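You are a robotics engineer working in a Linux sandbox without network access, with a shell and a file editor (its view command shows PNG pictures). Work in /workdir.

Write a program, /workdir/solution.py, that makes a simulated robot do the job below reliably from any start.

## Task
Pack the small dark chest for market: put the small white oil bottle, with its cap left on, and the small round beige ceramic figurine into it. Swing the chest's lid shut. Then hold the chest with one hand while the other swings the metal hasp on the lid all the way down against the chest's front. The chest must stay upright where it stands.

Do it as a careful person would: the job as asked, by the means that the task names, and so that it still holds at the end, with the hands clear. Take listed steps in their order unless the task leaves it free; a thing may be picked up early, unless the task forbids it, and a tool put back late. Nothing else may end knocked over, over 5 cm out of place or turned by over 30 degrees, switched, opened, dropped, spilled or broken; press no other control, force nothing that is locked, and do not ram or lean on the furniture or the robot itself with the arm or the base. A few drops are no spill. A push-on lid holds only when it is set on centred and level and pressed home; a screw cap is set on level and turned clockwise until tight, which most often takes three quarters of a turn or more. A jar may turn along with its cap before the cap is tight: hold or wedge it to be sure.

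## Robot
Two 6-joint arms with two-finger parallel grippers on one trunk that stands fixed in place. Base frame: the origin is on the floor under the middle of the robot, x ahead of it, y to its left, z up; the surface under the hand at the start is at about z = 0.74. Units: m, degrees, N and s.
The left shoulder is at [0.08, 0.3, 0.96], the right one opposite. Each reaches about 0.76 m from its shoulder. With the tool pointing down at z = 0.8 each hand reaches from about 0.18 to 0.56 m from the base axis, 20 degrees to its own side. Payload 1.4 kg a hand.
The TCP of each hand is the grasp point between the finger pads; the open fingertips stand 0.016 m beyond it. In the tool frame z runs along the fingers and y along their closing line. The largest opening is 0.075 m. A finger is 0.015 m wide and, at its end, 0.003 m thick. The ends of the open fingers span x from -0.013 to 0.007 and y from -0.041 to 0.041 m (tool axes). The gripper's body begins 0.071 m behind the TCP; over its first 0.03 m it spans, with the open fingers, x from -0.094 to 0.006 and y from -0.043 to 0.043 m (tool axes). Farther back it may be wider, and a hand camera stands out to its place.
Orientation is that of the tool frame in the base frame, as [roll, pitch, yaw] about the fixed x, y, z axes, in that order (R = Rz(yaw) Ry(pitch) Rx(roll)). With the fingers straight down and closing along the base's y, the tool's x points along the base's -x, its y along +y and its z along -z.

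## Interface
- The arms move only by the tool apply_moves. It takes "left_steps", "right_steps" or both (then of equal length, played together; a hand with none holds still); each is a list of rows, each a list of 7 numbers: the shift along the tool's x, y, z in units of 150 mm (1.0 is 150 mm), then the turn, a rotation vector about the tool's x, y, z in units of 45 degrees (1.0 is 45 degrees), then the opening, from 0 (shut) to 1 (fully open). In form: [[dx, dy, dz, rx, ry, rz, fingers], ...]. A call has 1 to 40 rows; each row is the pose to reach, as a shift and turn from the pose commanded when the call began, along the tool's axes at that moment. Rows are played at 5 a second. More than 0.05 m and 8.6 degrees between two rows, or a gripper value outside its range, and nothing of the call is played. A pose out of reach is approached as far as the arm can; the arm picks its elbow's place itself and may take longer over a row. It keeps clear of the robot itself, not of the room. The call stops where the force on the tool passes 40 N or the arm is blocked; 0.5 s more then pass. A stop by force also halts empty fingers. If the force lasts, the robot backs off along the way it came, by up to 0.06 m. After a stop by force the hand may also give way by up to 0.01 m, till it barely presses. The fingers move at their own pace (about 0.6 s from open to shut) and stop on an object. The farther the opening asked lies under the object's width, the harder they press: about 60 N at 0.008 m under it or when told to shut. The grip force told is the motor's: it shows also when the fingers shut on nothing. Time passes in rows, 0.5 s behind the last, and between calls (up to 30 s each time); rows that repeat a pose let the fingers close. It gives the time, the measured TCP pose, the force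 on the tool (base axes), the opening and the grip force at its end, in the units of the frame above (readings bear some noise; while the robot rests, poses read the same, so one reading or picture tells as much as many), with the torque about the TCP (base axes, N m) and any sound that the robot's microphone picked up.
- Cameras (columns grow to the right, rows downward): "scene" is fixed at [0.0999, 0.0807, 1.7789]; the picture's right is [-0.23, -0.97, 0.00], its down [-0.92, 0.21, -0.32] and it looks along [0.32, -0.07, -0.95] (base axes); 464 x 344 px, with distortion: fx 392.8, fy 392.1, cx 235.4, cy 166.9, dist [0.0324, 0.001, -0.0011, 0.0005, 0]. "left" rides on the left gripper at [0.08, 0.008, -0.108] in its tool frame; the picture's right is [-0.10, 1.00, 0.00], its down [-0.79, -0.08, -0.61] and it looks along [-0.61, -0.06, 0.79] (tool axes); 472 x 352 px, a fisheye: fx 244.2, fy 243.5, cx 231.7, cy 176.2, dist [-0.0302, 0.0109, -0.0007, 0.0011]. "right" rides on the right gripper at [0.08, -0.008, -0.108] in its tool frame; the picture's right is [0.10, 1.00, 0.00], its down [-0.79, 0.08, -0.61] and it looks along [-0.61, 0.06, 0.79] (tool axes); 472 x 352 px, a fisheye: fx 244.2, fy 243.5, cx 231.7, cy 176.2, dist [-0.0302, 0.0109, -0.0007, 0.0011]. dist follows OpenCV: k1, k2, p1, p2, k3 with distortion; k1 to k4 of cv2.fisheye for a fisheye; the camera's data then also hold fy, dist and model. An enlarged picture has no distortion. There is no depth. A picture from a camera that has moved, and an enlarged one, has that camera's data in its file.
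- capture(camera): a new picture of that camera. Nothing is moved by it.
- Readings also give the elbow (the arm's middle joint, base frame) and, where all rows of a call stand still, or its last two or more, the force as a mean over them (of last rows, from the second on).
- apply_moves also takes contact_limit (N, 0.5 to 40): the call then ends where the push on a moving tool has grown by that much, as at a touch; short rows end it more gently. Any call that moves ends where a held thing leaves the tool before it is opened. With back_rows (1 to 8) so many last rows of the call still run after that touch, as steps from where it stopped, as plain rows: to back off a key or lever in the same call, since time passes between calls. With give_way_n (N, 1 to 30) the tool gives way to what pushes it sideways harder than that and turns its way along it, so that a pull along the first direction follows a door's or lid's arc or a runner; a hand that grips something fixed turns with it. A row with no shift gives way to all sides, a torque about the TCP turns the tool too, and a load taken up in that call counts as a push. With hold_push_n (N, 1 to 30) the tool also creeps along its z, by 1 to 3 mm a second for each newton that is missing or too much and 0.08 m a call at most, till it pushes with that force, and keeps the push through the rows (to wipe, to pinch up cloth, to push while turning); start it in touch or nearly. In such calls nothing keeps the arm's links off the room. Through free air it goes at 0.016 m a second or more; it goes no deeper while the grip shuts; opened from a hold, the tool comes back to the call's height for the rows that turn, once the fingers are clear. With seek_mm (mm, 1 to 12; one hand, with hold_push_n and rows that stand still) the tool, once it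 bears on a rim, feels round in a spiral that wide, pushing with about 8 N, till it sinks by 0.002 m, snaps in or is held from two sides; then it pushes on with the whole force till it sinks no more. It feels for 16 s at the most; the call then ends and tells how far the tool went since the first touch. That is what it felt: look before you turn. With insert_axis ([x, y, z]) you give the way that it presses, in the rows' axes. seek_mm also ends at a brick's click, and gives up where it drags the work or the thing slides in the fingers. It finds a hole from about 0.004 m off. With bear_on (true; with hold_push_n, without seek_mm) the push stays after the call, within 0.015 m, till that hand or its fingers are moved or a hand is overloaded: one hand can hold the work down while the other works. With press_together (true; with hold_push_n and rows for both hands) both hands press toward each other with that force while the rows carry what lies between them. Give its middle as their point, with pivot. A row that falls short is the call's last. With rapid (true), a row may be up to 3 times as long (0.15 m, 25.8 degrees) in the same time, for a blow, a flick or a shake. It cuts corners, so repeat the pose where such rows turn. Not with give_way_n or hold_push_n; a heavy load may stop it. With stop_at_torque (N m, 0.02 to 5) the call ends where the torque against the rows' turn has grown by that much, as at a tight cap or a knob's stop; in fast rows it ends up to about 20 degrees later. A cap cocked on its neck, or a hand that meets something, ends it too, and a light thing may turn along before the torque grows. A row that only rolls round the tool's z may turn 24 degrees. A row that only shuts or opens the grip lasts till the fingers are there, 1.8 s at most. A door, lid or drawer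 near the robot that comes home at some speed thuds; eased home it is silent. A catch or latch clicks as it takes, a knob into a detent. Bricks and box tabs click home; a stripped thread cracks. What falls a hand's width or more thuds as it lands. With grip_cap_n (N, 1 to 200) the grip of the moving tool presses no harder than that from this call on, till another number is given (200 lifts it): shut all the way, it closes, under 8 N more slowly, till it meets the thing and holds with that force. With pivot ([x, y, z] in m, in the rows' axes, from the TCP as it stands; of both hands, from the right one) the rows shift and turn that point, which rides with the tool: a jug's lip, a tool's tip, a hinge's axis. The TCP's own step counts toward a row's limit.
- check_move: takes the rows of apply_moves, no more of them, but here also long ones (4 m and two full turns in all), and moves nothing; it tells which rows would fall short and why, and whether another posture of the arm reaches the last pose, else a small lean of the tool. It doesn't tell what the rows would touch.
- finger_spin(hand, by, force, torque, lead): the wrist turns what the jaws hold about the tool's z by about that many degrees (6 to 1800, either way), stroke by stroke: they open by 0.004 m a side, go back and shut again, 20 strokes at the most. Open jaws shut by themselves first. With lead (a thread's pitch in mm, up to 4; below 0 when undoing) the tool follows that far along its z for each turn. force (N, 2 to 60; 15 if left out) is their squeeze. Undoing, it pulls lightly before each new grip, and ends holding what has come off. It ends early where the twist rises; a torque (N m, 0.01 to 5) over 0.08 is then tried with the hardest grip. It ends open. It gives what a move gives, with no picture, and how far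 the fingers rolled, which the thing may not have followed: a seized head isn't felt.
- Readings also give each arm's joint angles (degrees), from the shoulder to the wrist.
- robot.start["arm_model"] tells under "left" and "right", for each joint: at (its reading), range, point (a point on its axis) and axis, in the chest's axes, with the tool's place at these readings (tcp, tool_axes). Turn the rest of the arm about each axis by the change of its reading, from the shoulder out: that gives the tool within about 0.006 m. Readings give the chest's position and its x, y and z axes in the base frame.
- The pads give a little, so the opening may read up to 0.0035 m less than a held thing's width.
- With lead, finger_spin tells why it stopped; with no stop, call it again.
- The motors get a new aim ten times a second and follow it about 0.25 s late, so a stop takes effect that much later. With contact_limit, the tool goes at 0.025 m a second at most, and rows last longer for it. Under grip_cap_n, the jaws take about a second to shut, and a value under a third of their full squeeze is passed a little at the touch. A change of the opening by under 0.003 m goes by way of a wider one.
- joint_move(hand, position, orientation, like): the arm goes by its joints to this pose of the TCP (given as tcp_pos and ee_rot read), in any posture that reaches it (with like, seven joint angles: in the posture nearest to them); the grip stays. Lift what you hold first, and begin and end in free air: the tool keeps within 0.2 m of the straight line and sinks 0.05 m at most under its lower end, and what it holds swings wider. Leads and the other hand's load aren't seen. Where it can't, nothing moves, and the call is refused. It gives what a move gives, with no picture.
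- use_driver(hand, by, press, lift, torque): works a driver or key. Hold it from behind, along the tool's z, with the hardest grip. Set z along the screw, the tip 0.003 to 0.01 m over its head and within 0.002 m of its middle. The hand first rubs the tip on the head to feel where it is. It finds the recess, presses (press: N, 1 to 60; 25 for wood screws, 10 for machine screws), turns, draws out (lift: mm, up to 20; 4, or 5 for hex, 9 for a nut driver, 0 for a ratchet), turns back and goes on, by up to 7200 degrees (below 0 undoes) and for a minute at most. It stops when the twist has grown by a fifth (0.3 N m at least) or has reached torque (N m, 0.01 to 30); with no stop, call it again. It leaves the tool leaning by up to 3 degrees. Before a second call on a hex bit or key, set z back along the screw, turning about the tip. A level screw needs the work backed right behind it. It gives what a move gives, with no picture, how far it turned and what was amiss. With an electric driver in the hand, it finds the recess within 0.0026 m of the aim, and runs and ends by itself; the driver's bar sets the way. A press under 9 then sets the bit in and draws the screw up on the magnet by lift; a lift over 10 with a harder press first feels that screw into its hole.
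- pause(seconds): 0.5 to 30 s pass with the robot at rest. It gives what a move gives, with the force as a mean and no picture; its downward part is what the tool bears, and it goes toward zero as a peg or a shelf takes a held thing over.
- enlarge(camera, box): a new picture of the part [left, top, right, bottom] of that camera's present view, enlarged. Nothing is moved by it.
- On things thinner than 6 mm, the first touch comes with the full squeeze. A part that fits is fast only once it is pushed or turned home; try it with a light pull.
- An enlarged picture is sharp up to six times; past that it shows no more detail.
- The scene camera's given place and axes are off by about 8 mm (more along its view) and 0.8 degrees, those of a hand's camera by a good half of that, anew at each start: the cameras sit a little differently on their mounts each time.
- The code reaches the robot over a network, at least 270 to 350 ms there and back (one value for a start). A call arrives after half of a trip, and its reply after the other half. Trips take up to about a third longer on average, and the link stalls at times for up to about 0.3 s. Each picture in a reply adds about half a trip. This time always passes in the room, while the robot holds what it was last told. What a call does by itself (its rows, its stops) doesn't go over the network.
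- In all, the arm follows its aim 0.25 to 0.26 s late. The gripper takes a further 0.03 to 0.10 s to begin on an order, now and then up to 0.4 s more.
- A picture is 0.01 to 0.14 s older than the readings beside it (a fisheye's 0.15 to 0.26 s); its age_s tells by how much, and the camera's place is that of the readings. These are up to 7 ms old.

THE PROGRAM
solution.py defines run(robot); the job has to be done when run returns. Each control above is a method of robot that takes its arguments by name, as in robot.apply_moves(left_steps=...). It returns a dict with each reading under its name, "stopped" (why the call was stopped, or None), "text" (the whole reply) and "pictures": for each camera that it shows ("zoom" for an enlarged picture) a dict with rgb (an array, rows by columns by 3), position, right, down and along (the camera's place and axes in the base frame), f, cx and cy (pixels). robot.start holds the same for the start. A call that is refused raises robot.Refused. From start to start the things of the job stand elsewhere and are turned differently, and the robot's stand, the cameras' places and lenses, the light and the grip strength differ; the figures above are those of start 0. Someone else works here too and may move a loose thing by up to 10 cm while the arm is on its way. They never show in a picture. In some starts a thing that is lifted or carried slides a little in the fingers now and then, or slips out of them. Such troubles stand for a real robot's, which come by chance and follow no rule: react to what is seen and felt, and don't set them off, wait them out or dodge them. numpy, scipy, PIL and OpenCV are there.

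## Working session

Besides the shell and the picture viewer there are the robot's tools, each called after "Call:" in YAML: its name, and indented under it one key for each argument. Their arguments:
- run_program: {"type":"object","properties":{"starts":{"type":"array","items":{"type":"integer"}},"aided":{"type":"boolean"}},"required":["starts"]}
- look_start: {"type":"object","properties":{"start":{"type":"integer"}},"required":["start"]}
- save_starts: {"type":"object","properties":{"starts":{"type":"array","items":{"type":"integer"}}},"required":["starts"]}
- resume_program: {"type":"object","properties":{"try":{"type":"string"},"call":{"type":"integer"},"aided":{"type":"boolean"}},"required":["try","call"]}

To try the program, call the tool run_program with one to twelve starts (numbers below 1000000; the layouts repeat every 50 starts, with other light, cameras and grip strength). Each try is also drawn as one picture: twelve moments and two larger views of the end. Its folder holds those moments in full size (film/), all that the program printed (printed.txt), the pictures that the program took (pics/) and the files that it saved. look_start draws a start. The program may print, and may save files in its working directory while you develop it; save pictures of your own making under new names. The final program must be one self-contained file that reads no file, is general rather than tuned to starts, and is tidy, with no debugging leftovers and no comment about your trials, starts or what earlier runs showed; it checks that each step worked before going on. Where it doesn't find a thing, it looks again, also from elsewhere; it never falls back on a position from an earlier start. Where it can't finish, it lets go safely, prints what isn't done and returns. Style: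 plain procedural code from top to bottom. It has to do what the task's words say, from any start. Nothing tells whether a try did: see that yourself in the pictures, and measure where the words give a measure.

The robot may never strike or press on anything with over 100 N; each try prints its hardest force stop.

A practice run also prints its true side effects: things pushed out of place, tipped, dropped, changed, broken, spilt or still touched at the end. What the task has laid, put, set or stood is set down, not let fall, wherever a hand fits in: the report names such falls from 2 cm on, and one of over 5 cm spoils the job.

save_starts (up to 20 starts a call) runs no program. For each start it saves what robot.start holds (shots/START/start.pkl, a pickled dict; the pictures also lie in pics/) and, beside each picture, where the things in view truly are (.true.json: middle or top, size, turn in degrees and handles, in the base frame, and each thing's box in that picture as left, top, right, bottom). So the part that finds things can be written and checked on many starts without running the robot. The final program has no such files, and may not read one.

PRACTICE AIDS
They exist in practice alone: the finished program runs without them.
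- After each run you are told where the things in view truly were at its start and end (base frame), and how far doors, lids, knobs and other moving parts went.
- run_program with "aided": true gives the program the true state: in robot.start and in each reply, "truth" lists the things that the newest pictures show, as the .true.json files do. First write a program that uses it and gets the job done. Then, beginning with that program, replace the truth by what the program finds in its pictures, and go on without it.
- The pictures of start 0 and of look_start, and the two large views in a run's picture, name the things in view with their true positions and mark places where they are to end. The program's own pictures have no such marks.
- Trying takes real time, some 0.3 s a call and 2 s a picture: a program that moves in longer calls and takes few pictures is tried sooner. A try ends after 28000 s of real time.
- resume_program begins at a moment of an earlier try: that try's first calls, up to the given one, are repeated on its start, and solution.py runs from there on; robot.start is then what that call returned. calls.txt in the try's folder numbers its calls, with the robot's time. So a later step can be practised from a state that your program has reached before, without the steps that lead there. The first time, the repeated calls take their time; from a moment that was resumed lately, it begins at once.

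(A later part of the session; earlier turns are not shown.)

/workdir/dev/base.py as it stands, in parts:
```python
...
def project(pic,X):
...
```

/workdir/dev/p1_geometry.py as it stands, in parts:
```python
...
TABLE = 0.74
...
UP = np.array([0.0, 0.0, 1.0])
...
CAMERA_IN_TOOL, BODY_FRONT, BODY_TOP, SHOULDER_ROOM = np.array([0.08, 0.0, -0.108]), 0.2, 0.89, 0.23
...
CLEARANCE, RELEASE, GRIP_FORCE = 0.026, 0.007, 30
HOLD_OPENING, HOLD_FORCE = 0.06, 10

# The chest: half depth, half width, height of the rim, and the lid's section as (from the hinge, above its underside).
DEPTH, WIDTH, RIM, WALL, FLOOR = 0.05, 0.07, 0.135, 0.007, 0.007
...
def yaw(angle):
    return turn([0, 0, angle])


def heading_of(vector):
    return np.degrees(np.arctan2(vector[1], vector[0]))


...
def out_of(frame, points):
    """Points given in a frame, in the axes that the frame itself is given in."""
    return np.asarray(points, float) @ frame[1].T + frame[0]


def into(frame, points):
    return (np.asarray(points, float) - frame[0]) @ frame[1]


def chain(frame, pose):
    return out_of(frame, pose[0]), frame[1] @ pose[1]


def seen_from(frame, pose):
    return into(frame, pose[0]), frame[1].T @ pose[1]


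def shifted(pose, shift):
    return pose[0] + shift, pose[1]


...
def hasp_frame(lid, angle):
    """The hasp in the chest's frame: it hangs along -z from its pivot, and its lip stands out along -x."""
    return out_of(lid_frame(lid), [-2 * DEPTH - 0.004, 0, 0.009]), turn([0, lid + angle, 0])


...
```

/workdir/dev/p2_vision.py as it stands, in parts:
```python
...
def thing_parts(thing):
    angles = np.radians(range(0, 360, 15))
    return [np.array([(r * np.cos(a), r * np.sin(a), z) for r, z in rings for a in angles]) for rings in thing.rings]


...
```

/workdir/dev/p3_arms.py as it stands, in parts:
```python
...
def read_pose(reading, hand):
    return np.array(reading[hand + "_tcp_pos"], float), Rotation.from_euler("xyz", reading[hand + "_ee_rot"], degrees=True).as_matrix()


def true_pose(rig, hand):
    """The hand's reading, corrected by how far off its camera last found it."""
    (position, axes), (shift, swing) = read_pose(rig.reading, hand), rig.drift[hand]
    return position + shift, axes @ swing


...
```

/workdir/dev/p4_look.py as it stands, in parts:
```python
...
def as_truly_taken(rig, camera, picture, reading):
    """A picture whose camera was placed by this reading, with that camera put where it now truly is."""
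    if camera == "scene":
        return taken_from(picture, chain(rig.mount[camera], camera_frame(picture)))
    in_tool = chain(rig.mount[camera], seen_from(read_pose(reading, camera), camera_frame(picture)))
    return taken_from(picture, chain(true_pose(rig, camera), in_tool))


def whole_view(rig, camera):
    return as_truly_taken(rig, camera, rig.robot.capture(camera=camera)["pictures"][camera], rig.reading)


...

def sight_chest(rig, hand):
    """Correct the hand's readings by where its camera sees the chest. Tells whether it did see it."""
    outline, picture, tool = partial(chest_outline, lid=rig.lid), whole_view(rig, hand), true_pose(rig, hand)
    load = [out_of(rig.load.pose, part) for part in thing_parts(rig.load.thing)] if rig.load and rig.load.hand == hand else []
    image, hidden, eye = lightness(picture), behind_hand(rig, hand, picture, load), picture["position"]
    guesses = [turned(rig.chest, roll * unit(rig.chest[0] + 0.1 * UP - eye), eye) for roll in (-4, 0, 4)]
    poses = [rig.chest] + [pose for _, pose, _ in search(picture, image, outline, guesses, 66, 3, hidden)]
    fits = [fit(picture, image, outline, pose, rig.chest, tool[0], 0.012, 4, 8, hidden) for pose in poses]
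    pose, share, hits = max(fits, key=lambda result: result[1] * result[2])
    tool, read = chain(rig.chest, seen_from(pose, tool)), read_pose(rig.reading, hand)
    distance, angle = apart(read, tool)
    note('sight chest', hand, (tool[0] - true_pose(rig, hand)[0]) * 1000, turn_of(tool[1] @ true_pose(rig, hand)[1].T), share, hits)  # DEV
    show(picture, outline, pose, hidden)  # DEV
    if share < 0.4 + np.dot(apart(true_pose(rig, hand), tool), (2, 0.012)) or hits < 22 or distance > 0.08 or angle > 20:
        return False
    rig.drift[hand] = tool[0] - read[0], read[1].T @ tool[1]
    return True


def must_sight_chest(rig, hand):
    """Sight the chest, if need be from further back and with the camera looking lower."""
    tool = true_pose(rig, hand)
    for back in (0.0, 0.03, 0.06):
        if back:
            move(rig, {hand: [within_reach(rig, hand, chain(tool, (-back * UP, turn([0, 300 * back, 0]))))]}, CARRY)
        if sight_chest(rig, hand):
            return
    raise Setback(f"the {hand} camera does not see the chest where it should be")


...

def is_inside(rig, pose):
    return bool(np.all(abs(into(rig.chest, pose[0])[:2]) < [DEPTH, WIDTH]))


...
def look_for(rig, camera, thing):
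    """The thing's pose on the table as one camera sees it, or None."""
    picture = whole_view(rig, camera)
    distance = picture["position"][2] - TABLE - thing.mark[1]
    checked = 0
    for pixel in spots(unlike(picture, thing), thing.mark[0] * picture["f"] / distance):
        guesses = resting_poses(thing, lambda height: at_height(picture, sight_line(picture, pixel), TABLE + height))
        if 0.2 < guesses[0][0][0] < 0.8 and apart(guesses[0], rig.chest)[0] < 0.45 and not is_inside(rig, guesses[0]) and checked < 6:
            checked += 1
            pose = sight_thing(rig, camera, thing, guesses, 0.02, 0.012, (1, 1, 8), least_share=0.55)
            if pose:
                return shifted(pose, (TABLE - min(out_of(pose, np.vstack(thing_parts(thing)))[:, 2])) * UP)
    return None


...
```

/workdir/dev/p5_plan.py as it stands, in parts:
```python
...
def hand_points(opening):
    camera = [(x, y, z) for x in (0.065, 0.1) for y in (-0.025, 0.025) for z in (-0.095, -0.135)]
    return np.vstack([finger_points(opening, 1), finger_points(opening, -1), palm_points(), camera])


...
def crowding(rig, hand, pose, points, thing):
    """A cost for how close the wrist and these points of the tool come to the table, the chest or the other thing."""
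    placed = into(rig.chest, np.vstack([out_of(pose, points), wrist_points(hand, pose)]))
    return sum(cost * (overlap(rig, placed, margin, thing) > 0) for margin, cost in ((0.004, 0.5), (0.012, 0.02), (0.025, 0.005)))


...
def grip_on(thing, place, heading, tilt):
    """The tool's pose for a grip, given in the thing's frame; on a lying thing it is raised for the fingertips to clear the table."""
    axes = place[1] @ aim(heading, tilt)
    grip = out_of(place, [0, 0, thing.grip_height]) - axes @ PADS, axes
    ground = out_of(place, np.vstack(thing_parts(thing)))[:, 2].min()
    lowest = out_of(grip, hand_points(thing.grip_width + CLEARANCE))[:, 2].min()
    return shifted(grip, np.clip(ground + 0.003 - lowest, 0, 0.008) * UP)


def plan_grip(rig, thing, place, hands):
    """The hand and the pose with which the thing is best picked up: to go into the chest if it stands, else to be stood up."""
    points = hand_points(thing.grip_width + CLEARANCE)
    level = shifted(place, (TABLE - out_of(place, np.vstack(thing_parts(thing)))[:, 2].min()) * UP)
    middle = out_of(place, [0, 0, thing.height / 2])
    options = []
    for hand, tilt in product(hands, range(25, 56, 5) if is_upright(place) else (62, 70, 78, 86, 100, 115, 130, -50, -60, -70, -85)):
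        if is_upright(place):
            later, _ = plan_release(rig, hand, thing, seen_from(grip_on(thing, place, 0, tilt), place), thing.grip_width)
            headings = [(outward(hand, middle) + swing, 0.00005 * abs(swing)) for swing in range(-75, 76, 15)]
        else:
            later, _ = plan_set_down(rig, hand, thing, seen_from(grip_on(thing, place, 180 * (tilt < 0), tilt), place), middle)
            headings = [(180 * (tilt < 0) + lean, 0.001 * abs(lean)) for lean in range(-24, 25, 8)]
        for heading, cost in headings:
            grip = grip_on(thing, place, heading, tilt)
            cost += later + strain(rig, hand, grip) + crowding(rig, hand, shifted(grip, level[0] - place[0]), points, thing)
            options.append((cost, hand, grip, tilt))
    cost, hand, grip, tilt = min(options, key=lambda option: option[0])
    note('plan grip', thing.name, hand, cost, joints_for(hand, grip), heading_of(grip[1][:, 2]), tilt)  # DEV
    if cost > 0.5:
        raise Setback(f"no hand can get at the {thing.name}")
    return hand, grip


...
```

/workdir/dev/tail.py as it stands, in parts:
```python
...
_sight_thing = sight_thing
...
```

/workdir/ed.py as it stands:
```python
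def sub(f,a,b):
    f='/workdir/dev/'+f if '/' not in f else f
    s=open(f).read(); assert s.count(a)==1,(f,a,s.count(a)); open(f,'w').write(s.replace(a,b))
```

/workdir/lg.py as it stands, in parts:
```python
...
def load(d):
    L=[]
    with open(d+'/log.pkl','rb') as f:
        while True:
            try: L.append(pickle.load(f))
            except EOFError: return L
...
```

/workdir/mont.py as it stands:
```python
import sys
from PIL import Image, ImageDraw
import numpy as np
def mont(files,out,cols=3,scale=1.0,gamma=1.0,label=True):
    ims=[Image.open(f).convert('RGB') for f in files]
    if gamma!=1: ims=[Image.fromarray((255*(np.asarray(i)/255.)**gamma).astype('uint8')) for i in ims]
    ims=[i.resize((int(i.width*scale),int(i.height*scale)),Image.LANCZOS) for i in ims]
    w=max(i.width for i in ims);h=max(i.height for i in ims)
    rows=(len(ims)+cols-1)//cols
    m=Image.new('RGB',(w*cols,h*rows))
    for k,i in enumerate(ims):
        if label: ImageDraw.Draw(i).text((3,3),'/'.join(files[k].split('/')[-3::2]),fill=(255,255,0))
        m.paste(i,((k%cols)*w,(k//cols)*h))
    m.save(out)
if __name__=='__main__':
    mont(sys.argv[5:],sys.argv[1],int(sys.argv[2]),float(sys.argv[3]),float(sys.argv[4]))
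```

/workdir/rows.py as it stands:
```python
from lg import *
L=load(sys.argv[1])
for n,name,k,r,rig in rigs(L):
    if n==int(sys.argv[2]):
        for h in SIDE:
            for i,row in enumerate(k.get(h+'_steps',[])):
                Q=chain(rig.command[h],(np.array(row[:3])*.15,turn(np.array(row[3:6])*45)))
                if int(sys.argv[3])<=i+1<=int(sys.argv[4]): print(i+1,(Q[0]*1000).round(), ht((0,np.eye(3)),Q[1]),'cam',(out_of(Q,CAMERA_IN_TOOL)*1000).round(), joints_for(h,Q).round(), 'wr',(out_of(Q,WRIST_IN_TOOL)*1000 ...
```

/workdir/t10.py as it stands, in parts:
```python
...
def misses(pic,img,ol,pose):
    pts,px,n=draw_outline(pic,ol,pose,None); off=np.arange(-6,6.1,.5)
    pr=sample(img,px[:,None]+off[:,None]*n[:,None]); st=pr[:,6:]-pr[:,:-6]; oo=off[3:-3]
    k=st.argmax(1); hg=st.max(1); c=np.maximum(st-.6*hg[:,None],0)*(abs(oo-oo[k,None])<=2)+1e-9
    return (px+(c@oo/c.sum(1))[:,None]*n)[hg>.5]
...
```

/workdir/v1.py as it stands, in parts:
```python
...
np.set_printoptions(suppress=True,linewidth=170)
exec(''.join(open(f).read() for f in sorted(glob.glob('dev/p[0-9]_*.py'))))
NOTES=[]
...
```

View /tmp/m.png

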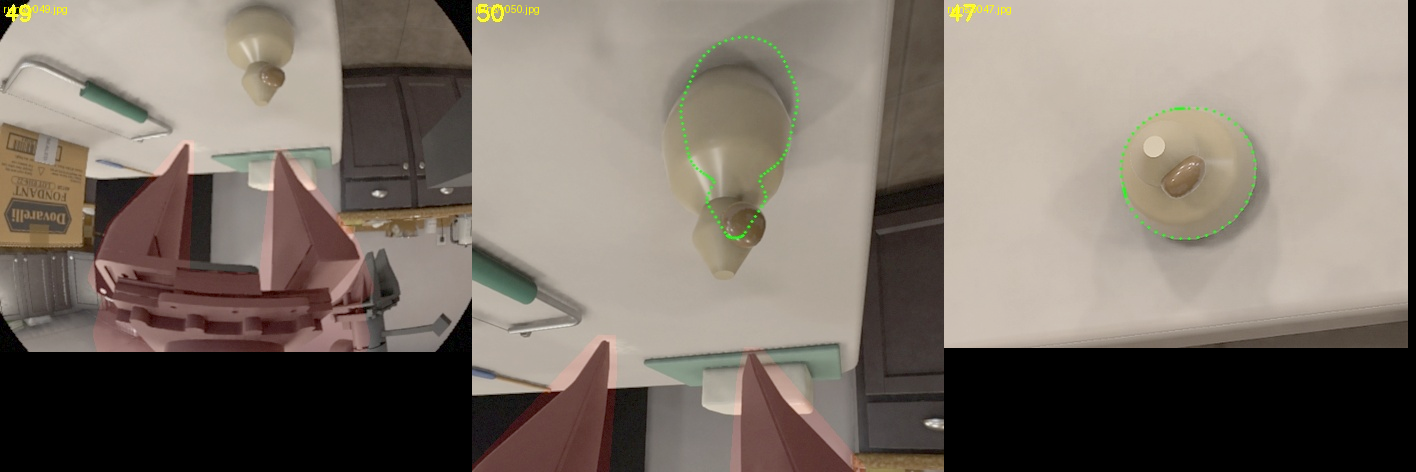

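```bash
cd /workdir && python3 lg.py runs/029_start23 116 128 | cut -c1-250; python3 - <<'E'
import pickle
f=open('/workdir/runs/029_start23/log.pkl','rb')
while 1:
    try: n,name,k,r,s=pickle.load(f)
    except EOFError: break
    if n in(118,124,125,126): print(n,r['text'][:900],'\n')
E
python3 mont.py /tmp/m.png 4 0.8 0.8 runs/029_start27/v038.jpg runs/029_start27/v042.jpg runs/029_start27/v045.jpg runs/029_start27/v049.jpg runs/029_start23/v117.jpg runs/029_start23/v119.jpg runs/029_start23/v129.jpg runs/029_start23/v136.jpg
```

```text
116 left 25 t 262.5 [-123.5    8.3  211.9]  -35/ 50 F [0.8, -0.9, 3.0] o 0.0 [-56.  10. 101.  24.  17. -15.]
118 left 3 t 264.7 [-95.    8.4 210.4]  -35/ 50 F [-3.2, 3.2, -0.6] o 0.0 [-51.  13.  99.  23.  11.  -9.]
120 right 7 t 267.8 [ 43.7 -49.8 151.9]   69/ 80 F [5.2, -0.5, -2.0] o 0.075 [  5.  42.  99. -27.  64.  42.]
121 right 3 t 269.2 [ 43.7 -49.8 151.2]   69/ 80 F [-0.6, 0.2, -0.8] o 0.075 [  5.  42.  98. -26.  64.  41.]
122 right 4 t 270.9 [ 44.4 -48.6 150.3]   70/ 82 F [0.4, -1.3, 4.2] o 0.075 [  5.  43.  98. -31.  65.  43.]
123 right 6 t 273.9 [ 44.9 -47.6 155. ]   70/ 83 F [-0.4, -0.2, 5.0] o 0.0603 [  5.  43.  98. -32.  66.  43.]
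124 left 21 t 278.9 [-76.2   2.4 139.4]  -34/ 53 F [-9.1, 6.3, 8.5] o 0.0 [-49.  23. 106.   2.  11.  -9.]
125 left 7 t 281.2 [-91.7  -8.  133.8]  -33/ 65 F [-1.6, 4.7, 10.9] o 0.0 [-54.  24. 117. -21.  18. -11.]
126 left 10 t 284.0 [-91.7  -7.6 133.1]  -33/ 65 F [-4.1, 5.9, 14.1] o 0.0 [-54.  24. 118. -23.  17. -11.]
127 left 11 t 287.0 [-92.   -7.7 133.2]  -33/ 65 F [-0.7, 5.6, 11.2] o 0.0 [-54.  24. 118. -23.  18. -11.]
128 left 11 t 290.0 [-92.   -9.2 133.2]  -33/ 65 F [-2.8, 8.0, 10.8] o 0.0 [-54.  24. 117. -22.  19. -11.]
118 time: 264.7
left_tcp_pos: [0.3655, -0.0348, 0.9282]
left_ee_rot: [179.0, 46.7, 142.7]
left_wrist_force: [-3.2, 3.2, -0.6]
left_wrist_torque: [0.04, 0.04, 0.02]
left_opening: 0.0
left_finger_force: 1.0
left_joint angles: [50.6, 12.4, 0.0, 112.8, 9.0, 100.6, 9.2]
left_elbow: [0.11, 0.2404, 1.219]
right_tcp_pos: [0.5181, -0.0991, 0.904]
right_ee_rot: [100.6, 25.4, 167.3]
right_wrist_force: [0.5, 0.4, -2.4]
right_wrist_torque: [-0.02, 0.0, 0.02]
right_opening: 0.075
right_finger_force: 0.1
right_joint angles: [4.5, 42.6, 0.0, 104.6, -32.8, 23.8, 41.7]
right_elbow: [0.2595, -0.2867, 1.1554]
left joints allow a turn about the tool's z of: [130.0, -110.0]
chest position: [-0.0, 0.0001, 0.9601]
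chest axes: [[1.0, 0.0, 0.0], [0.0, 1.0, 0.0], [0.0, 0.0, 1.0]] 

124 time: 278.9
left_tcp_pos: [0.3861, -0.0404, 0.8579]
left_ee_rot: [179.3, 50.0, 144.1]
left_wrist_force: [-9.1, 6.3, 8.5]
left_wrist_torque: [-0.08, -0.2, 0.11]
left_opening: 0.0
left_finger_force: 1.1
left_joint angles: [49.3, 22.6, 0.0, 119.6, -11.2, 100.9, 8.7]
left_elbow: [0.1376, 0.2084, 1.2031]
right_tcp_pos: [0.5034, -0.0998, 0.8894]
right_ee_rot: [98.8, 29.5, 165.8]
right_wrist_force: [0.1, -1.2, 4.5]
right_wrist_torque: [0.05, 0.0, 0.0]
right_opening: 0.0599
right_finger_force: 2.0
right_joint angles: [4.6, 43.1, 0.0, 111.5, -45.7, 24.3, 42.9]
right_elbow: [0.2593, -0.2857, 1.1544]
left joints allow a turn about the tool's z of: [130.0, -110.0]
chest position: [-0.0002, 0.0002, 0.9601]
chest axes: [[1.0, 0.0, 0.0002], [0.0, 1.0, -0.0001], [-0.0002, 0.0001, 1.0]] 

125 time: 281.2
left_tcp_pos: [0.3706, -0.0508, 0.8523]
left_ee_rot: [-178.4, 61.8, 148.4]
left_wrist_force: [-1.6, 4.7, 10.9]
left_wrist_torque: [-0.03, -0.13, 0.08]
left_opening: 0.0
left_finger_force: 0.6
left_joint angles: [53.7, 23.4, 0.0, 131.2, -35.0, 107.7, 10.7]
left_elbow: [0.1312, 0.1987, 1.2024]
right_tcp_pos: [0.4984, -0.0985, 0.8872]
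right_ee_rot: [99.1, 27.9, 166.9]
right_wrist_force: [-0.7, -0.5, 5.4]
right_wrist_torque: [0.0, 0.0, -0.04]
right_opening: 0.0598
right_finger_force: 0.7
right_joint angles: [4.8, 43.1, 0.0, 111.6, -44.2, 23.5, 42.8]
right_elbow: [0.2618, -0.2818, 1.1528]
left joints allow a turn about the tool's z of: [130.0, -110.0]
chest position: [-0.0002, 0.0002, 0.9601]
chest axes: [[1.0, 0.0, 0.0002], [0.0, 1.0, -0.0001], [-0.0002, 0.0001, 1.0]] 

126 time: 284.0
left_tcp_pos: [0.3706, -0.0504, 0.8516]
left_ee_rot: [-177.7, 62.3, 148.8]
left_wrist_force: [-4.1, 5.9, 14.1]
left_wrist_torque: [-0.11, -0.17, 0.08]
left_opening: 0.0
left_finger_force: 0.3
left_joint angles: [53.6, 23.6, 0.0, 131.8, -36.3, 107.6, 10.7]
left_elbow: [0.1323, 0.1981, 1.2017]
right_tcp_pos: [0.4984, -0.0985, 0.8872]
right_ee_rot: [99.1, 27.9, 166.9]
right_wrist_force: [-0.1, -0.8, 4.3]
right_wrist_torque: [0.05, 0.1, 0.0]
right_opening: 0.0598
right_finger_force: 1.6
right_joint angles: [4.8, 43.1, 0.0, 111.6, -44.2, 23.5, 42.9]
right_elbow: [0.2618, -0.2818, 1.1528]
left joints allow a turn about the tool's z of: [130.0, -110.0]
chest position: [-0.0002, 0.0002, 0.9601]
chest axes: [[1.0, 0.0, 0.0003], [0.0, 1.0, -0.0002], [-0.0003, 0.0002, 1.0]] 
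```

View /tmp/m.png

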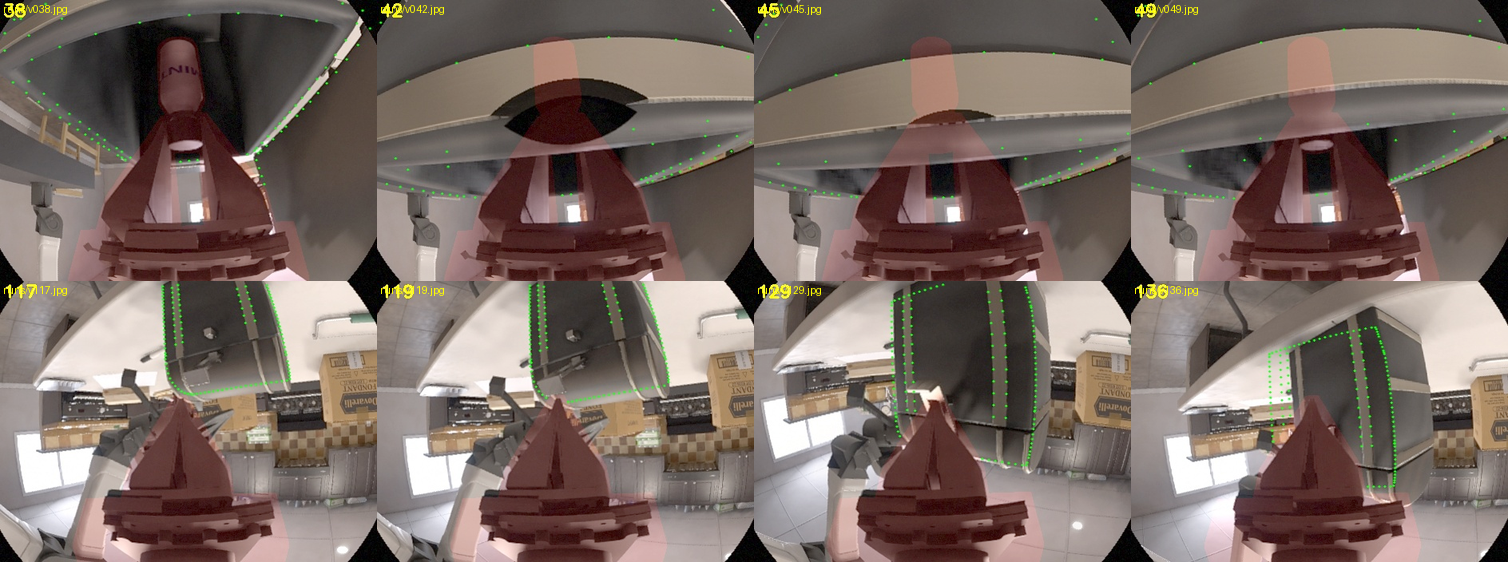

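```bash
cd /workdir && cat > t31.py <<'E'
"swing end state in runs"
import sys,glob,pickle,re,numpy as np
sys.path.insert(0,'/workdir'); import solution as S
for d in sorted(glob.glob(sys.argv[1])):
    N=open(d+'/notes.txt').read().splitlines()
    i=[k for k,l in enumerate(N) if ' hold [' in l or ' squeeze ' in l]
    if not i: continue
    n0=int(N[i[-1]].split()[0])+1
    f=open(d+'/log.pkl','rb'); L={}
    while 1:
        try: n,name,k,r,s=pickle.load(f)
        except EOFError: break
        if n0-1<=n<=n0+2: L[n]=(name,k,r,s)
    name,k,r,s=L[n0]; hand='left' if 'left_steps' in k else 'right'
    p,R=S.read_pose(r,hand); sh,sw=s['drift'][hand]; tool=S.seen_from(s['chest'],(p+sh,R@sw)); tip=S.out_of(tool,S.TIP)
    T={t['name']:t for t in r.get('truth',[])}
    ha=T.get('chest hasp',{}).get('now')
    loc=S.into(S.hasp_frame(0,ha or 20),tip)
    print(d.split('/')[-1],hand,'tip',np.round(tip*1000),'in hasp',np.round(loc*1000),'hasp',ha,'F',r[hand+'_wrist_force'],'tilt',round(np.degrees(np.arccos(-tool[1][2,2]))),'head',round(S.heading_of(tool[1][:,2])))
E
python3 t31.py 'runs/02[239]_*'
```

```text
022_start0 left tip [-67.  -2. 114.] in hasp [ -2.  -2. -33.] hasp -0.0 F [-0.8, -1.0, 1.0] tilt 51 head -35
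022_start12 right tip [-67.   1. 115.] in hasp [ -8.   1. -32.] hasp 9.4 F [-3.0, 0.0, -0.4] tilt 51 head 35
022_start14 left tip [-70.  -2. 114.] in hasp [ -4.  -2. -35.] hasp 19.9 F [-2.1, 3.7, 1.0] tilt 50 head -65
022_start17 left tip [-68.  -2. 115.] in hasp [ -6.  -2. -32.] hasp 13.9 F [-3.5, 0.6, 1.9] tilt 51 head -35
022_start2 left tip [-69.  -2. 114.] in hasp [ -6.  -2. -33.] hasp 15.9 F [-2.7, 3.6, 0.8] tilt 50 head -55
022_start35 right tip [-65.  -1. 114.] in hasp [ -7.  -1. -33.] hasp 8.3 F [-3.9, -1.3, 1.3] tilt 51 head 34Traceback (most recent call last):
  File "/workdir/t31.py", line 9, in <module>
    f=open(d+'/log.pkl','rb'); L={}
FileNotFoundError: [Errno 2] No such file or directory: 'runs/022_start36/log.pkl'
```

```bash
cd /workdir && ls runs/022_start36 | head -30; sed -i "s|    if not i: continue|    if not i or not glob.glob(d+'/log.pkl'): continue|" t31.py; python3 t31.py 'runs/02[39]_*'; python3 t31.py 'runs/01[5-9]_*' | tail -30
```

```text
calls.txt
film.png
notes.txt
printed.txt
sights.pkl
solution.py
v005.jpg
v006.jpg
v007.jpg
v008.jpg
v009.jpg
v010.jpg
v012.jpg
v014.jpg
v015.jpg
v016.jpg
v017.jpg
v020.jpg
v023.jpg
v024.jpg
v025.jpg
v026.jpg
v027.jpg
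v028.jpg
v030.jpg
v032.jpg
v033.jpg
v034.jpg
v037.jpg
v038.jpg
023_start18 left tip [-70.  -1. 114.] in hasp [ -6.  -1. -34.] hasp 16.3 F [-4.0, 1.4, 0.9] tilt 50 head -35
023_start19 right tip [-67.   2. 116.] in hasp [ -5.   2. -32.] hasp 13.9 F [-3.4, -0.8, 0.9] tilt 51 head 35
023_start20 right tip [-68.   2. 116.] in hasp [ -7.   2. -31.] hasp 13.5 F [1.0, 2.6, 0.8] tilt 51 head 35
023_start21 left tip [-68.  -1. 114.] in hasp [ -6.  -1. -34.] hasp 14.0 F [-2.2, 1.3, 2.5] tilt 50 head -35
023_start22 left tip [-65.  -3. 120.] in hasp [ -7.  -3. -26.] hasp 9.3 F [-3.4, 1.9, 1.2] tilt 52 head -35
023_start33 left tip [-65.  -2. 121.] in hasp [ -8.  -2. -25.] hasp 6.2 F [-3.8, 0.6, 1.3] tilt 52 head -35
023_start35 right tip [-64.   2. 120.] in hasp [ -7.   2. -27.] hasp 7.2 F [-4.7, -2.0, 1.8] tilt 51 head 35
023_start37 left tip [-65.  -3. 121.] in hasp [ -9.  -3. -25.] hasp 3.8 F [-5.3, 2.8, 1.9] tilt 52 head -35
029_start23 left tip [-64.  -6. 133.] in hasp [ -3.  -6. -15.] hasp 27.2 F [-9.1, 6.3, 8.5] tilt 53 head -34
029_start24 right tip [-69.   2. 114.] in hasp [ -7.   2. -33.] hasp 12.9 F [-2.8, -2.0, 1.2] tilt 50 head 35
029_start25 left tip [-70.  -0. 117.] in hasp [ -5.  -0. -32.] hasp -0.0 F [-10.5, 2.3, 6.5] tilt 51 head -35
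029_start26 right tip [-69.   1. 112.] in hasp [ -7.   1. -36.] hasp 14.4 F [-2.0, -1.8, 1.2] tilt 50 head 65
029_start27 right tip [-68.   2. 113.] in hasp [ -7.   2. -34.] hasp 11.3 F [-2.6, -0.9, -0.3] tilt 50 head 55
029_start29 right tip [-68.   4. 119.] in hasp [-12.   4. -27.] hasp 4.7 F [-3.3, -5.7, 1.9] tilt 51 head 35
029_start30 right tip [-67.   1. 115.] in hasp [ -9.   1. -31.] hasp 7.2 F [-3.8, -1.4, 2.0] tilt 50 head 35
015_start3 left tip [-68.  -1. 115.] in hasp [ -6.  -1. -33.] hasp 14.7 F [-2.9, 1.7, 1.2] tilt 51 head -35
015_start4 left tip [-68.  -1. 114.] in hasp [ -7.  -1. -33.] hasp 12.4 F [-3.6, 3.2, 0.6] tilt 51 head -35
016_start1 right tip [-70.   1. 114.] in hasp [ -6.   1. -34.] hasp 17.5 F [-4.0, -5.9, 1.2] tilt 50 head 55
016_start5 left tip [-69.  -1. 112.] in hasp [ -6.  -1. -36.] hasp 14.6 F [-2.5, 1.1, 1.0] tilt 50 head -35
017_start6 left tip [-69.  -0. 113.] in hasp [ -6.  -0. -35.] hasp 15.3 F [-3.3, 2.5, 0.8] tilt 50 head -35
018_start7 left tip [-68.  -2. 114.] in hasp [ -7.  -2. -34.] hasp 12.6 F [-2.1, 1.5, 1.6] tilt 50 head -35
018_start8 right tip [-69.   1. 114.] in hasp [ -5.   1. -34.] hasp 17.0 F [-3.0, -3.5, 0.9] tilt 50 head 65
018_start9 left tip [-68.  -1. 114.] in hasp [ -5.  -1. -33.] hasp 16.1 F [-2.7, 1.6, 0.8] tilt 50 head -35Traceback (most recent call last):
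  File "/workdir/t31.py", line 5, in <module>
    N=open(d+'/notes.txt').read().splitlines()
      ~~~~^^^^^^^^^^^^^^^^
FileNotFoundError: [Errno 2] No such file or directory: 'runs/019_start8/notes.txt'
```

```bash
cd /workdir && ls runs/029_start23/pics | tail -70 | tr '\n' ' '; sed -n 116,128p runs/029_start23/calls.txt | cut -c1-150; python3 rows.py runs/029_start23 124 0 30 | cut -c1-150; df -h /workdir | tail -1
```

```text
057_zoom.json 057_zoom.png 058_zoom.json 058_zoom.png 059_scene.json 059_scene.png 060_zoom.json 060_zoom.png 063_left.json 063_left.png 064_zoom.json 064_zoom.png 068_zoom.json 068_zoom.png 070_zoom.json 070_zoom.png 076_zoom.json 076_zoom.png 079_left.json 079_left.png 082_left.json 082_left.png 083_zoom.json 083_zoom.png 087_left.json 087_left.png 089_left.json 089_left.png 094_left.json 094_left.png 097_left.json 097_left.png 101_left.json 101_left.png 105_left.json 105_left.png 108_zoom.json 108_zoom.png 109_zoom.json 109_zoom.png 110_zoom.json 110_zoom.png 112_right.json 112_right.png 115_right.json 115_right.png 120_left.json 120_left.png 132_zoom.json 132_zoom.png 133_zoom.json 133_zoom.png 135_right.json 135_right.png 138_right.json 138_right.png 141_left.json 141_left.png 143_left.json 143_left.png 154_left.json 154_left.png 162_left.json 162_left.png 163_zoom.json 163_zoom.png 169_zoom.json 169_zoom.png 170_zoom.json 170_zoom.png 116 262.5 s apply_moves
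117 262.8 s capture
118 264.7 s apply_moves
119 265.1 s capture
120 267.8 s apply_moves
121 269.2 s apply_moves
122 270.9 s apply_moves
123 273.9 s apply_moves
124 278.9 s apply_moves
125 281.2 s apply_moves
126 284.0 s apply_moves
127 287.0 s apply_moves
128 290.0 s apply_moves
1 [367. -33. 915.]  -35/ 46 cam [259.  46. 932.] [-50.  14. 100.  21.  11.  -9.] wr [ 294.   18. 1062.]
2 [367. -33. 909.]  -35/ 46 cam [259.  46. 926.] [-50.  14. 101.  20.  11. -10.] wr [ 294.   19. 1056.]
3 [367. -32. 903.]  -35/ 46 cam [259.  45. 920.] [-50.  15. 102.  18.  11. -10.] wr [ 294.   19. 1050.]
4 [368. -32. 898.]  -35/ 46 cam [259.  45. 914.] [-50.  15. 102.  17.  11. -10.] wr [ 294.   19. 1044.]
5 [368. -32. 892.]  -35/ 46 cam [259.  45. 909.] [-50.  16. 103.  15.  11. -10.] wr [ 294.   19. 1038.]
6 [368. -32. 886.]  -35/ 46 cam [259.  45. 903.] [-50.  17. 104.  14.  11. -10.] wr [ 294.   19. 1032.]
7 [364. -33. 882.]  -35/ 46 cam [255.  44. 899.] [-51.  17. 105.  13.  11. -10.] wr [ 290.   18. 1029.]
8 [361. -33. 878.]  -35/ 46 cam [253.  44. 895.] [-51.  17. 106.  12.  12. -10.] wr [ 288.   18. 1025.]
9 [360. -33. 874.]  -35/ 46 cam [251.  45. 890.] [-51.  17. 106.  11.  12. -11.] wr [ 286.   18. 1020.]
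10 [359. -33. 869.]  -35/ 46 cam [250.  45. 886.] [-51.  18. 107.  10.  12. -11.] wr [ 285.   18. 1016.]
11 [358. -33. 865.]  -35/ 46 cam [250.  45. 881.] [-51.  18. 107.   9.  12. -11.] wr [ 284.   18. 1011.]
12 [358. -33. 860.]  -35/ 46 cam [250.  45. 877.] [-51.  19. 108.   8.  12. -11.] wr [ 284.   18. 1006.]
13 [361. -31. 855.]  -35/ 46 cam [252.  46. 872.] [-51.  20. 108.   7.  11. -10.] wr [ 287.   20. 1002.]
14 [361. -32. 851.]  -35/ 46 cam [253.  47. 867.] [-51.  20. 108.   6.  11. -10.] wr [288.  20. 997.]
15 [363. -32. 846.]  -36/ 46 cam [255.  47. 863.] [-51.  21. 108.   5.  11. -10.] wr [290.  20. 993.]
16 [365. -32. 842.]  -36/ 46 cam [258.  47. 859.] [-50.  22. 108.   4.  11. -10.] wr [292.  20. 989.]
17 [372. -36. 843.]  -36/ 47 cam [264.  43. 859.] [-50.  23. 107.   4.  10.  -9.] wr [297.  18. 989.]
18 [375. -36. 841.]  -36/ 47 cam [267.  42. 856.] [-50.  24. 107.   3.  10.  -9.] wr [301.  17. 986.]
19 [379. -36. 838.]  -36/ 47 cam [271.  43. 853.] [-49.  25. 106.   3.  10.  -9.] wr [305.  17. 983.]
20 [383. -36. 836.]  -36/ 47 cam [275.  43. 850.] [-49.  25. 106.   2.   9.  -8.] wr [309.  17. 981.]
21 [383. -36. 836.]  -36/ 47 cam [275.  43. 850.] [-49.  25. 106.   2.   9.  -8.] wr [309.  17. 981.]
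/dev/vda        252G  3.6G   78G   5% /
```

```bash
cd /workdir && python3 - <<'E'
import cv2,numpy as np
ims=[]
for n in ('141_left','143_left','154_left','162_left'):
    im=cv2.imread('runs/029_start23/pics/%s.png'%n); im=(255*(im/255.)**.6).astype('uint8')
    ims.append(cv2.resize(im[40:200,150:330],None,fx=2.2,fy=2.2,interpolation=cv2.INTER_CUBIC))
cv2.imwrite('/tmp/m.png',np.hstack(ims))
E
```

```text
(no output)
```

View /tmp/m.png

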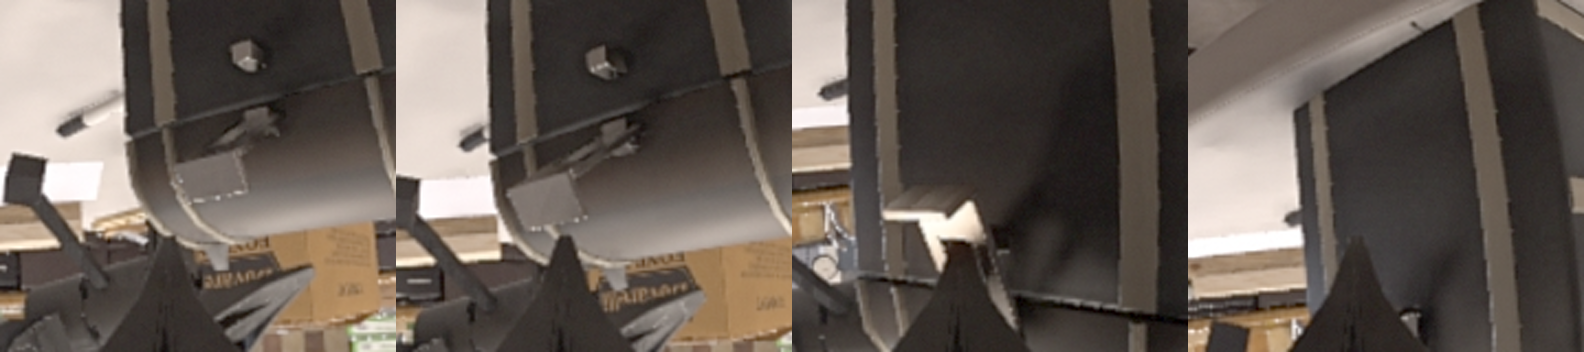

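```bash
cd /workdir && cat > t32.py <<'E'
import sys,pickle,numpy as np,cv2
sys.path.insert(0,'/workdir'); import solution as S
from types import SimpleNamespace as NS
def load(d):
    f=open(d+'/log.pkl','rb'); L={}
    while 1:
        try: n,name,k,r,s=pickle.load(f)
        except EOFError: return L
        L[n]=(name,k,r,s)
ims=[]
for d,n,ang in eval(sys.argv[1]):
    L=load(d); name,k,r,s=L[n]; s2=L[n+1][3]; hand=k['camera']
    rd=[L[m][2] for m in range(n+1) if hand+'_tcp_pos' in L[m][2]][-1]
    rig=NS(**s2,reading=rd); pic=S.as_truly_taken(rig,hand,r['pictures'][hand] if hand in r['pictures'] else r['pictures']['zoom'],rd)
    Z=6; im=cv2.resize((255*(pic['rgb']/255.)**.6).astype('uint8'),None,fx=Z,fy=Z,interpolation=cv2.INTER_CUBIC)
    H=S.chain(rig.chest,S.hasp_frame(0,ang)); P=lambda p:tuple(np.round((S.project(pic,p)+.5)*Z).astype(int))
    for z in np.arange(0,-0.0481,-0.006):
        for y in (-.011,.011): cv2.circle(im,P(S.out_of(H,[0,y,z])),2,(0,255,0),-1)
    for y in (-.011,.011): cv2.circle(im,P(S.out_of(H,[-.012,y,-.048])),2,(255,0,0),-1)
    T=S.true_pose(rig,hand)
    for x in (-.007,.006): cv2.circle(im,P(S.out_of(T,[x,0,.016])),2,(255,255,0),-1)
    c=np.array(P(S.out_of(H,[0,0,-.03]))); c=np.clip(c,260,np.array(im.shape[1::-1])-260)
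    ims.append(im[c[1]-260:c[1]+260,c[0]-260:c[0]+260,::-1])
cv2.imwrite('/tmp/m.png',np.hstack(ims))
E
python3 t32.py "[('runs/029_start23',119,120),('runs/029_start23',129,24.8),('runs/029_start23',117,120)]"
```

```text
(no output)
```

View /tmp/m.png

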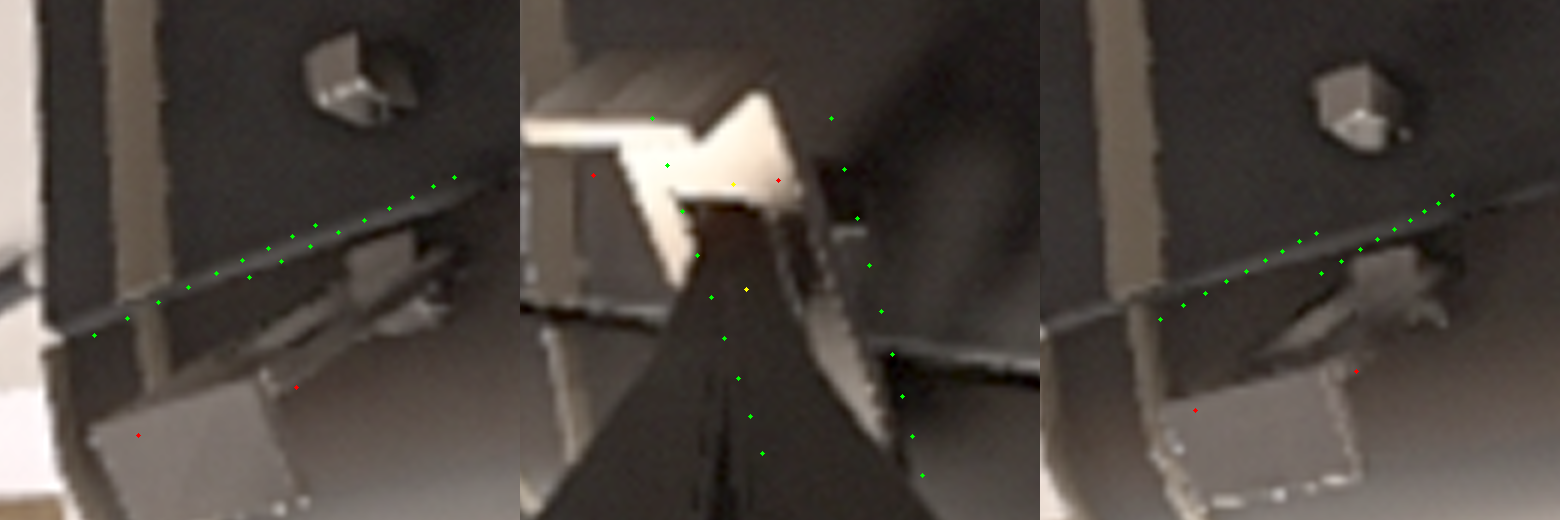

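```bash
cd /workdir && cat > t33.py <<'E'
"sightings during put_in: error before/after"
import sys,glob,pickle,re,numpy as np
sys.path.insert(0,'/workdir'); import solution as S
rows=[]
for d in sorted(sum((glob.glob(g) for g in sys.argv[1:]),[])):
    if not glob.glob(d+'/log.pkl'): continue
    N={int(l.split()[0]):l for l in open(d+'/notes.txt') if 'sight chest' in l}
    f=open(d+'/log.pkl','rb'); T={}; pend=None; rd=None
    while 1:
        try: n,name,k,r,s=pickle.load(f)
        except EOFError: break
        def err(s,rd,T):
            ld=s['load']; p,R=S.read_pose(rd,ld.hand); sh,sw=s['drift'][ld.hand]; tool=S.seen_from(s['chest'],(p+sh,R@sw))
            c=T['small dark chest']; Rc=S.yaw(c['yaw']+90); C=(np.array([*c['centre'][:2],S.TABLE])+Rc@[0.006,0,0],Rc)
            t=T['small oil bottle' if ld.thing.name=='bottle' else 'cream hen figurine']
            est=S.out_of(S.chain(tool,ld.pose),[0,0,.041 if ld.thing.name=='bottle' else .037])
            return (est-S.into(C,t['centre']))*1000,est*1000,S.out_of(tool,S.CAMERA_IN_TOOL)
        if pend and s['load']:
            e1,est,cam=err(s,pend[2],pend[3]); w=N[pend[0]].split()
            gap=np.linalg.norm(np.maximum(abs(cam-[0,0,S.RIM/2])-[S.DEPTH,S.WIDTH,S.RIM/2],0))*1000
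            if est[2]<200 and abs(est[1])<70: rows.append((d.split('/')[-1],pend[0],s['load'].thing.name,est[2],gap,float(w[-2]),float(w[-1]),pend[1],e1))
        pend=None
        T={**T,**{t['name']:t for t in r.get('truth',[])}}
        if 'left_tcp_pos' in r: rd=r
        if n in N and s and s['load'] and name=='capture': pend=(n,err(s,rd,T)[0],rd,T)
pickle.dump(rows,open('/tmp/rows.pkl','wb'))
for lo,hi in ((0,30),(30,45),(45,60),(60,90),(90,300)):
    R=[r for r in rows if lo<=r[4]<hi]
    if R: print('gap',lo,hi,len(R),'hits',np.round(np.percentile([r[6] for r in R],[10,50])),'before rms',np.round(np.sqrt(np.mean([r[7]**2 for r in R],0)),1),'after',np.round(np.sqrt(np.mean([r[8]**2 for r in R],0)),1))
for r in rows:
    if np.linalg.norm((r[8]-r[7])[:2])>4 and r[3]<140: print(r[0],r[1],r[2],'z%.0f gap%.0f'%r[3:5],r[5],r[6],np.round(r[7]),np.round(r[8]))
E
python3 t33.py 'runs/02[0-39]_start*'
```

```text
gap 0 30 4 hits [28. 31.] before rms [6.  0.6 2.1] after [12.8  1.   1.6]
gap 30 45 15 hits [20. 30.] before rms [1.6 2.2 2.3] after [1.5 2.1 2. ]
gap 45 60 6 hits [44. 59.] before rms [2.1 1.6 2.5] after [2.2 0.9 1.9]
gap 60 90 118 hits [66. 85.] before rms [3.4 2.4 2.4] after [3.5 1.7 2.2]
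gap 90 300 125 hits [66. 85.] before rms [2.7 3.6 4. ] after [2.5 1.7 2.2]
021_start12 39 bottle z88 gap62 0.546 57.4 [-8. 10.  3.] [-5.  4.  1.]
021_start14 26 bottle z129 gap79 0.604 57.3 [-6.  6.  6.] [-5.  2.  6.]
021_start16 28 bottle z129 gap87 0.638 67.6 [-2.  7.  3.] [-1.  1.  2.]
021_start8 23 bottle z138 gap147 0.72 116.0 [ -3. -23.   2.] [-0. -0.  2.]
022_start35 78 figurine z129 gap75 0.726 69.0 [2. 8. 4.] [12. -1.  2.]
023_start20 42 bottle z90 gap44 0.564 57.5 [0. 1. 3.] [-5.  4.  3.]
023_start20 44 bottle z57 gap33 0.759 22.0 [-5.  5.  3.] [-0.  2.  0.]
023_start35 79 figurine z100 gap74 0.808 84.8 [-2. -4. -0.] [-2.  0.  2.]
029_start27 42 bottle z60 gap27 0.543 28.2 [-0.  1.  3.] [9. 1. 2.]
029_start27 45 bottle z58 gap28 0.634 32.3 [ 7. -0.  3.] [14.  1.  2.]
029_start27 49 bottle z60 gap26 0.547 29.0 [10. -1.  1.] [19. -1.  0.]
```

```bash
cd /workdir && cat > t34.py <<'E'
"re-run a logged thing sighting with other guesses"
import sys,pickle,numpy as np,cv2,os
sys.path.insert(0,'/workdir'); import solution as S
from types import SimpleNamespace as NS
def load(d):
    f=open(d+'/log.pkl','rb'); L={}
    while 1:
        try: n,name,k,r,s=pickle.load(f)
        except EOFError: return L
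        L[n]=(name,k,r,s)
d=sys.argv[1]; L=load(d); f=open(d+'/sights.pkl','rb'); A={}
while 1:
    try: n,a,k=pickle.load(f); A[n]=(a,k)
    except EOFError: break
os.chdir('/tmp')
for n in map(int,sys.argv[2:]):
    name,k,r,s=L[n]; rd=[L[m][2] for m in range(n+1) if 'left_tcp_pos' in L[m][2]][-1]
    rig=NS(**s,reading=rd,robot=NS(start=L[0][2],enlarge=lambda **k:r)); a,kw=A[n]
    thing=S.BOTTLE if a[1].name=='bottle' else S.FIGURINE
    S.note=lambda *a:print(*map(S.fmt,a))
    print('guess',a[2][0][0]*1000)
    S._sight_thing(rig,a[0],thing,[S.shifted(a[2][0],dz*S.UP) for dz in (0,-.025,.025)],*a[3:],**kw)
E
python3 t34.py runs/029_start28 50 57; grep -n "mount\|sight chest" runs/029_start28/notes.txt | head -8
```

```text
guess [334.10848521 271.20704428 740.14301008]
sight figurine right ([332.1 296.2 768.6] [-0.070 -0.042 0.997]) 0.784 76.1 
guess [334.03057525 271.15236527 740.16005768]
sight figurine right ([331.8 296.4 768.4] [-0.070 -0.041 0.997]) 0.757 73.4 
6:3 t4 mount left [-5.3 0.3 2.6] 0.986
7:3 t4 mount right [0.422 -1.374 -1.129] 1
15:12 t31 sight chest left [-3.5 10.2 -2.6] [1.862 -0.988 -0.950] 0.788 33.1
29:24 t58 sight chest left [3.1 -3.4 3.6] [-0.457 1.459 -0.573] 0.87 85.3
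32:26 t60 sight chest left [1.536 1.400 -0.205] [0.020 -0.090 0.330] 0.851 92.7
39:30 t66 sight chest left [-2.6 -0.3 -0.5] [-0.014 -0.308 -0.304] 0.823 88.1
42:32 t69 sight chest left [-0.394 1.735 0.430] [-0.040 -0.240 0.050] 0.822 76.4
46:34 t71 sight chest left [-0.267 -0.325 -0.851] [-0.006 -0.542 0.368] 0.572 49.8
```

```bash
cd /workdir && cat ed.py && python3 - <<'E'
from ed import sub
# --- helper for the height above the table
sub('p4_look.py','''def is_inside(rig, pose):''','''def above_table(thing, pose):
    return out_of(pose, np.vstack(thing_parts(thing)))[:, 2].min() - TABLE


def is_inside(rig, pose):''') if False else None
import glob
for f in sorted(glob.glob('dev/p[0-9]_*.py')): print(f, 'def is_inside' in open(f).read(), 'def sight_chest' in open(f).read(), 'def plan_grip' in open(f).read())
E
```

```text
def sub(f,a,b):
    f='/workdir/dev/'+f if '/' not in f else f
    s=open(f).read(); assert s.count(a)==1,(f,a,s.count(a)); open(f,'w').write(s.replace(a,b))
dev/p1_geometry.py False False False
dev/p2_vision.py False False False
dev/p3_arms.py False False False
dev/p4_look.py True True False
dev/p5_plan.py False False True
dev/p6_job.py False False False
```

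```bash
cd /workdir && cp -r dev dev_029 && python3 - <<'E'
from ed import sub
sub('p4_look.py','''def is_inside(rig, pose):''','''def above_table(thing, pose):
    """The shift by which a thing at this pose would hover over the table."""
    return (out_of(pose, np.vstack(thing_parts(thing)))[:, 2].min() - TABLE) * UP


def is_inside(rig, pose):''')
sub('p4_look.py','''                return shifted(pose, (TABLE - min(out_of(pose, np.vstack(thing_parts(thing)))[:, 2])) * UP)''','''                return shifted(pose, -above_table(thing, pose))''')
sub('p5_plan.py','''    ground = out_of(place, np.vstack(thing_parts(thing)))[:, 2].min()
    lowest = out_of(grip, hand_points(thing.grip_width + CLEARANCE))[:, 2].min()
    return shifted(grip, np.clip(ground + 0.003 - lowest, 0, 0.008) * UP)''','''    lowest = (out_of(grip, hand_points(thing.grip_width + CLEARANCE)) - above_table(thing, place))[:, 2].min()
    return shifted(grip, np.clip(TABLE + 0.003 - lowest, 0, 0.008) * UP)''')
sub('p5_plan.py','''    level = shifted(place, (TABLE - out_of(place, np.vstack(thing_parts(thing)))[:, 2].min()) * UP)
    middle = out_of(place, [0, 0, thing.height / 2])
    options = []''','''    middle, hover = out_of(place, [0, 0, thing.height / 2]), above_table(thing, place)
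    options = []''')
sub('p5_plan.py','''crowding(rig, hand, shifted(grip, level[0] - place[0]), points, thing)''','''crowding(rig, hand, shifted(grip, -hover), points, thing)''')
sub('p5_plan.py','''    cost, hand, grip, tilt = min(options, key=lambda option: option[0])''','''    cost, hand, grip, tilt = min(options, key=lambda option: option[0] + 0.03 * rig.misses[option[1]] ** 2 * (option[0] < 0.5) - (option[0] < 0.5) * 9)''')
# --- sightings with the camera against the chest
sub('p4_look.py','''    outline, picture, tool = partial(chest_outline, lid=rig.lid), whole_view(rig, hand), true_pose(rig, hand)
''','''    tool = true_pose(rig, hand)
    outside = abs(into(rig.chest, out_of(tool, CAMERA_IN_TOOL)) - RIM / 2 * UP) - [DEPTH, WIDTH, RIM / 2]
    if np.linalg.norm(np.maximum(outside, 0)) < NEAREST_VIEW:
        return False
    outline, picture = partial(chest_outline, lid=rig.lid), whole_view(rig, hand)
''')
sub('p1_geometry.py','''HOLD_OPENING, HOLD_FORCE = 0.06, 10
''','''HOLD_OPENING, HOLD_FORCE, NEAREST_VIEW = 0.06, 10, 0.045
''')
E
grep -n "misses" dev/*.py
```

```text
dev/old_p2.py:176:        misses = crest @ offsets / crest.sum(1)
dev/old_p2.py:182:            weights = strength / (1 + ((misses - slopes @ update) / (0.3 * limit)) ** 2) / (0.5 * limit) ** 2
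dev/old_p2.py:183:            update = np.linalg.solve(slopes.T * weights @ slopes + np.eye(6), slopes.T * weights @ misses - change / spread)
dev/old_p2.py:185:    hits = (abs(misses - slopes @ update) < max(1.0, 0.3 * limit)) * strength
dev/p2_vision.py:232:        misses = crest @ offsets / crest.sum(1)
dev/p2_vision.py:238:            weights = strength / (1 + ((misses - slopes @ update) / (0.3 * limit)) ** 2) / (0.5 * limit) ** 2
dev/p2_vision.py:239:            update = np.linalg.solve(slopes.T * weights @ slopes + np.eye(6), slopes.T * weights @ misses - change / spread)
dev/p2_vision.py:241:    hits = (abs(misses - slopes @ update) < max(1.0, 0.3 * limit)) * strength
dev/p5_plan.py:118:    cost, hand, grip, tilt = min(options, key=lambda option: option[0] + 0.03 * rig.misses[option[1]] ** 2 * (option[0] < 0.5) - (option[0] < 0.5) * 9)
```

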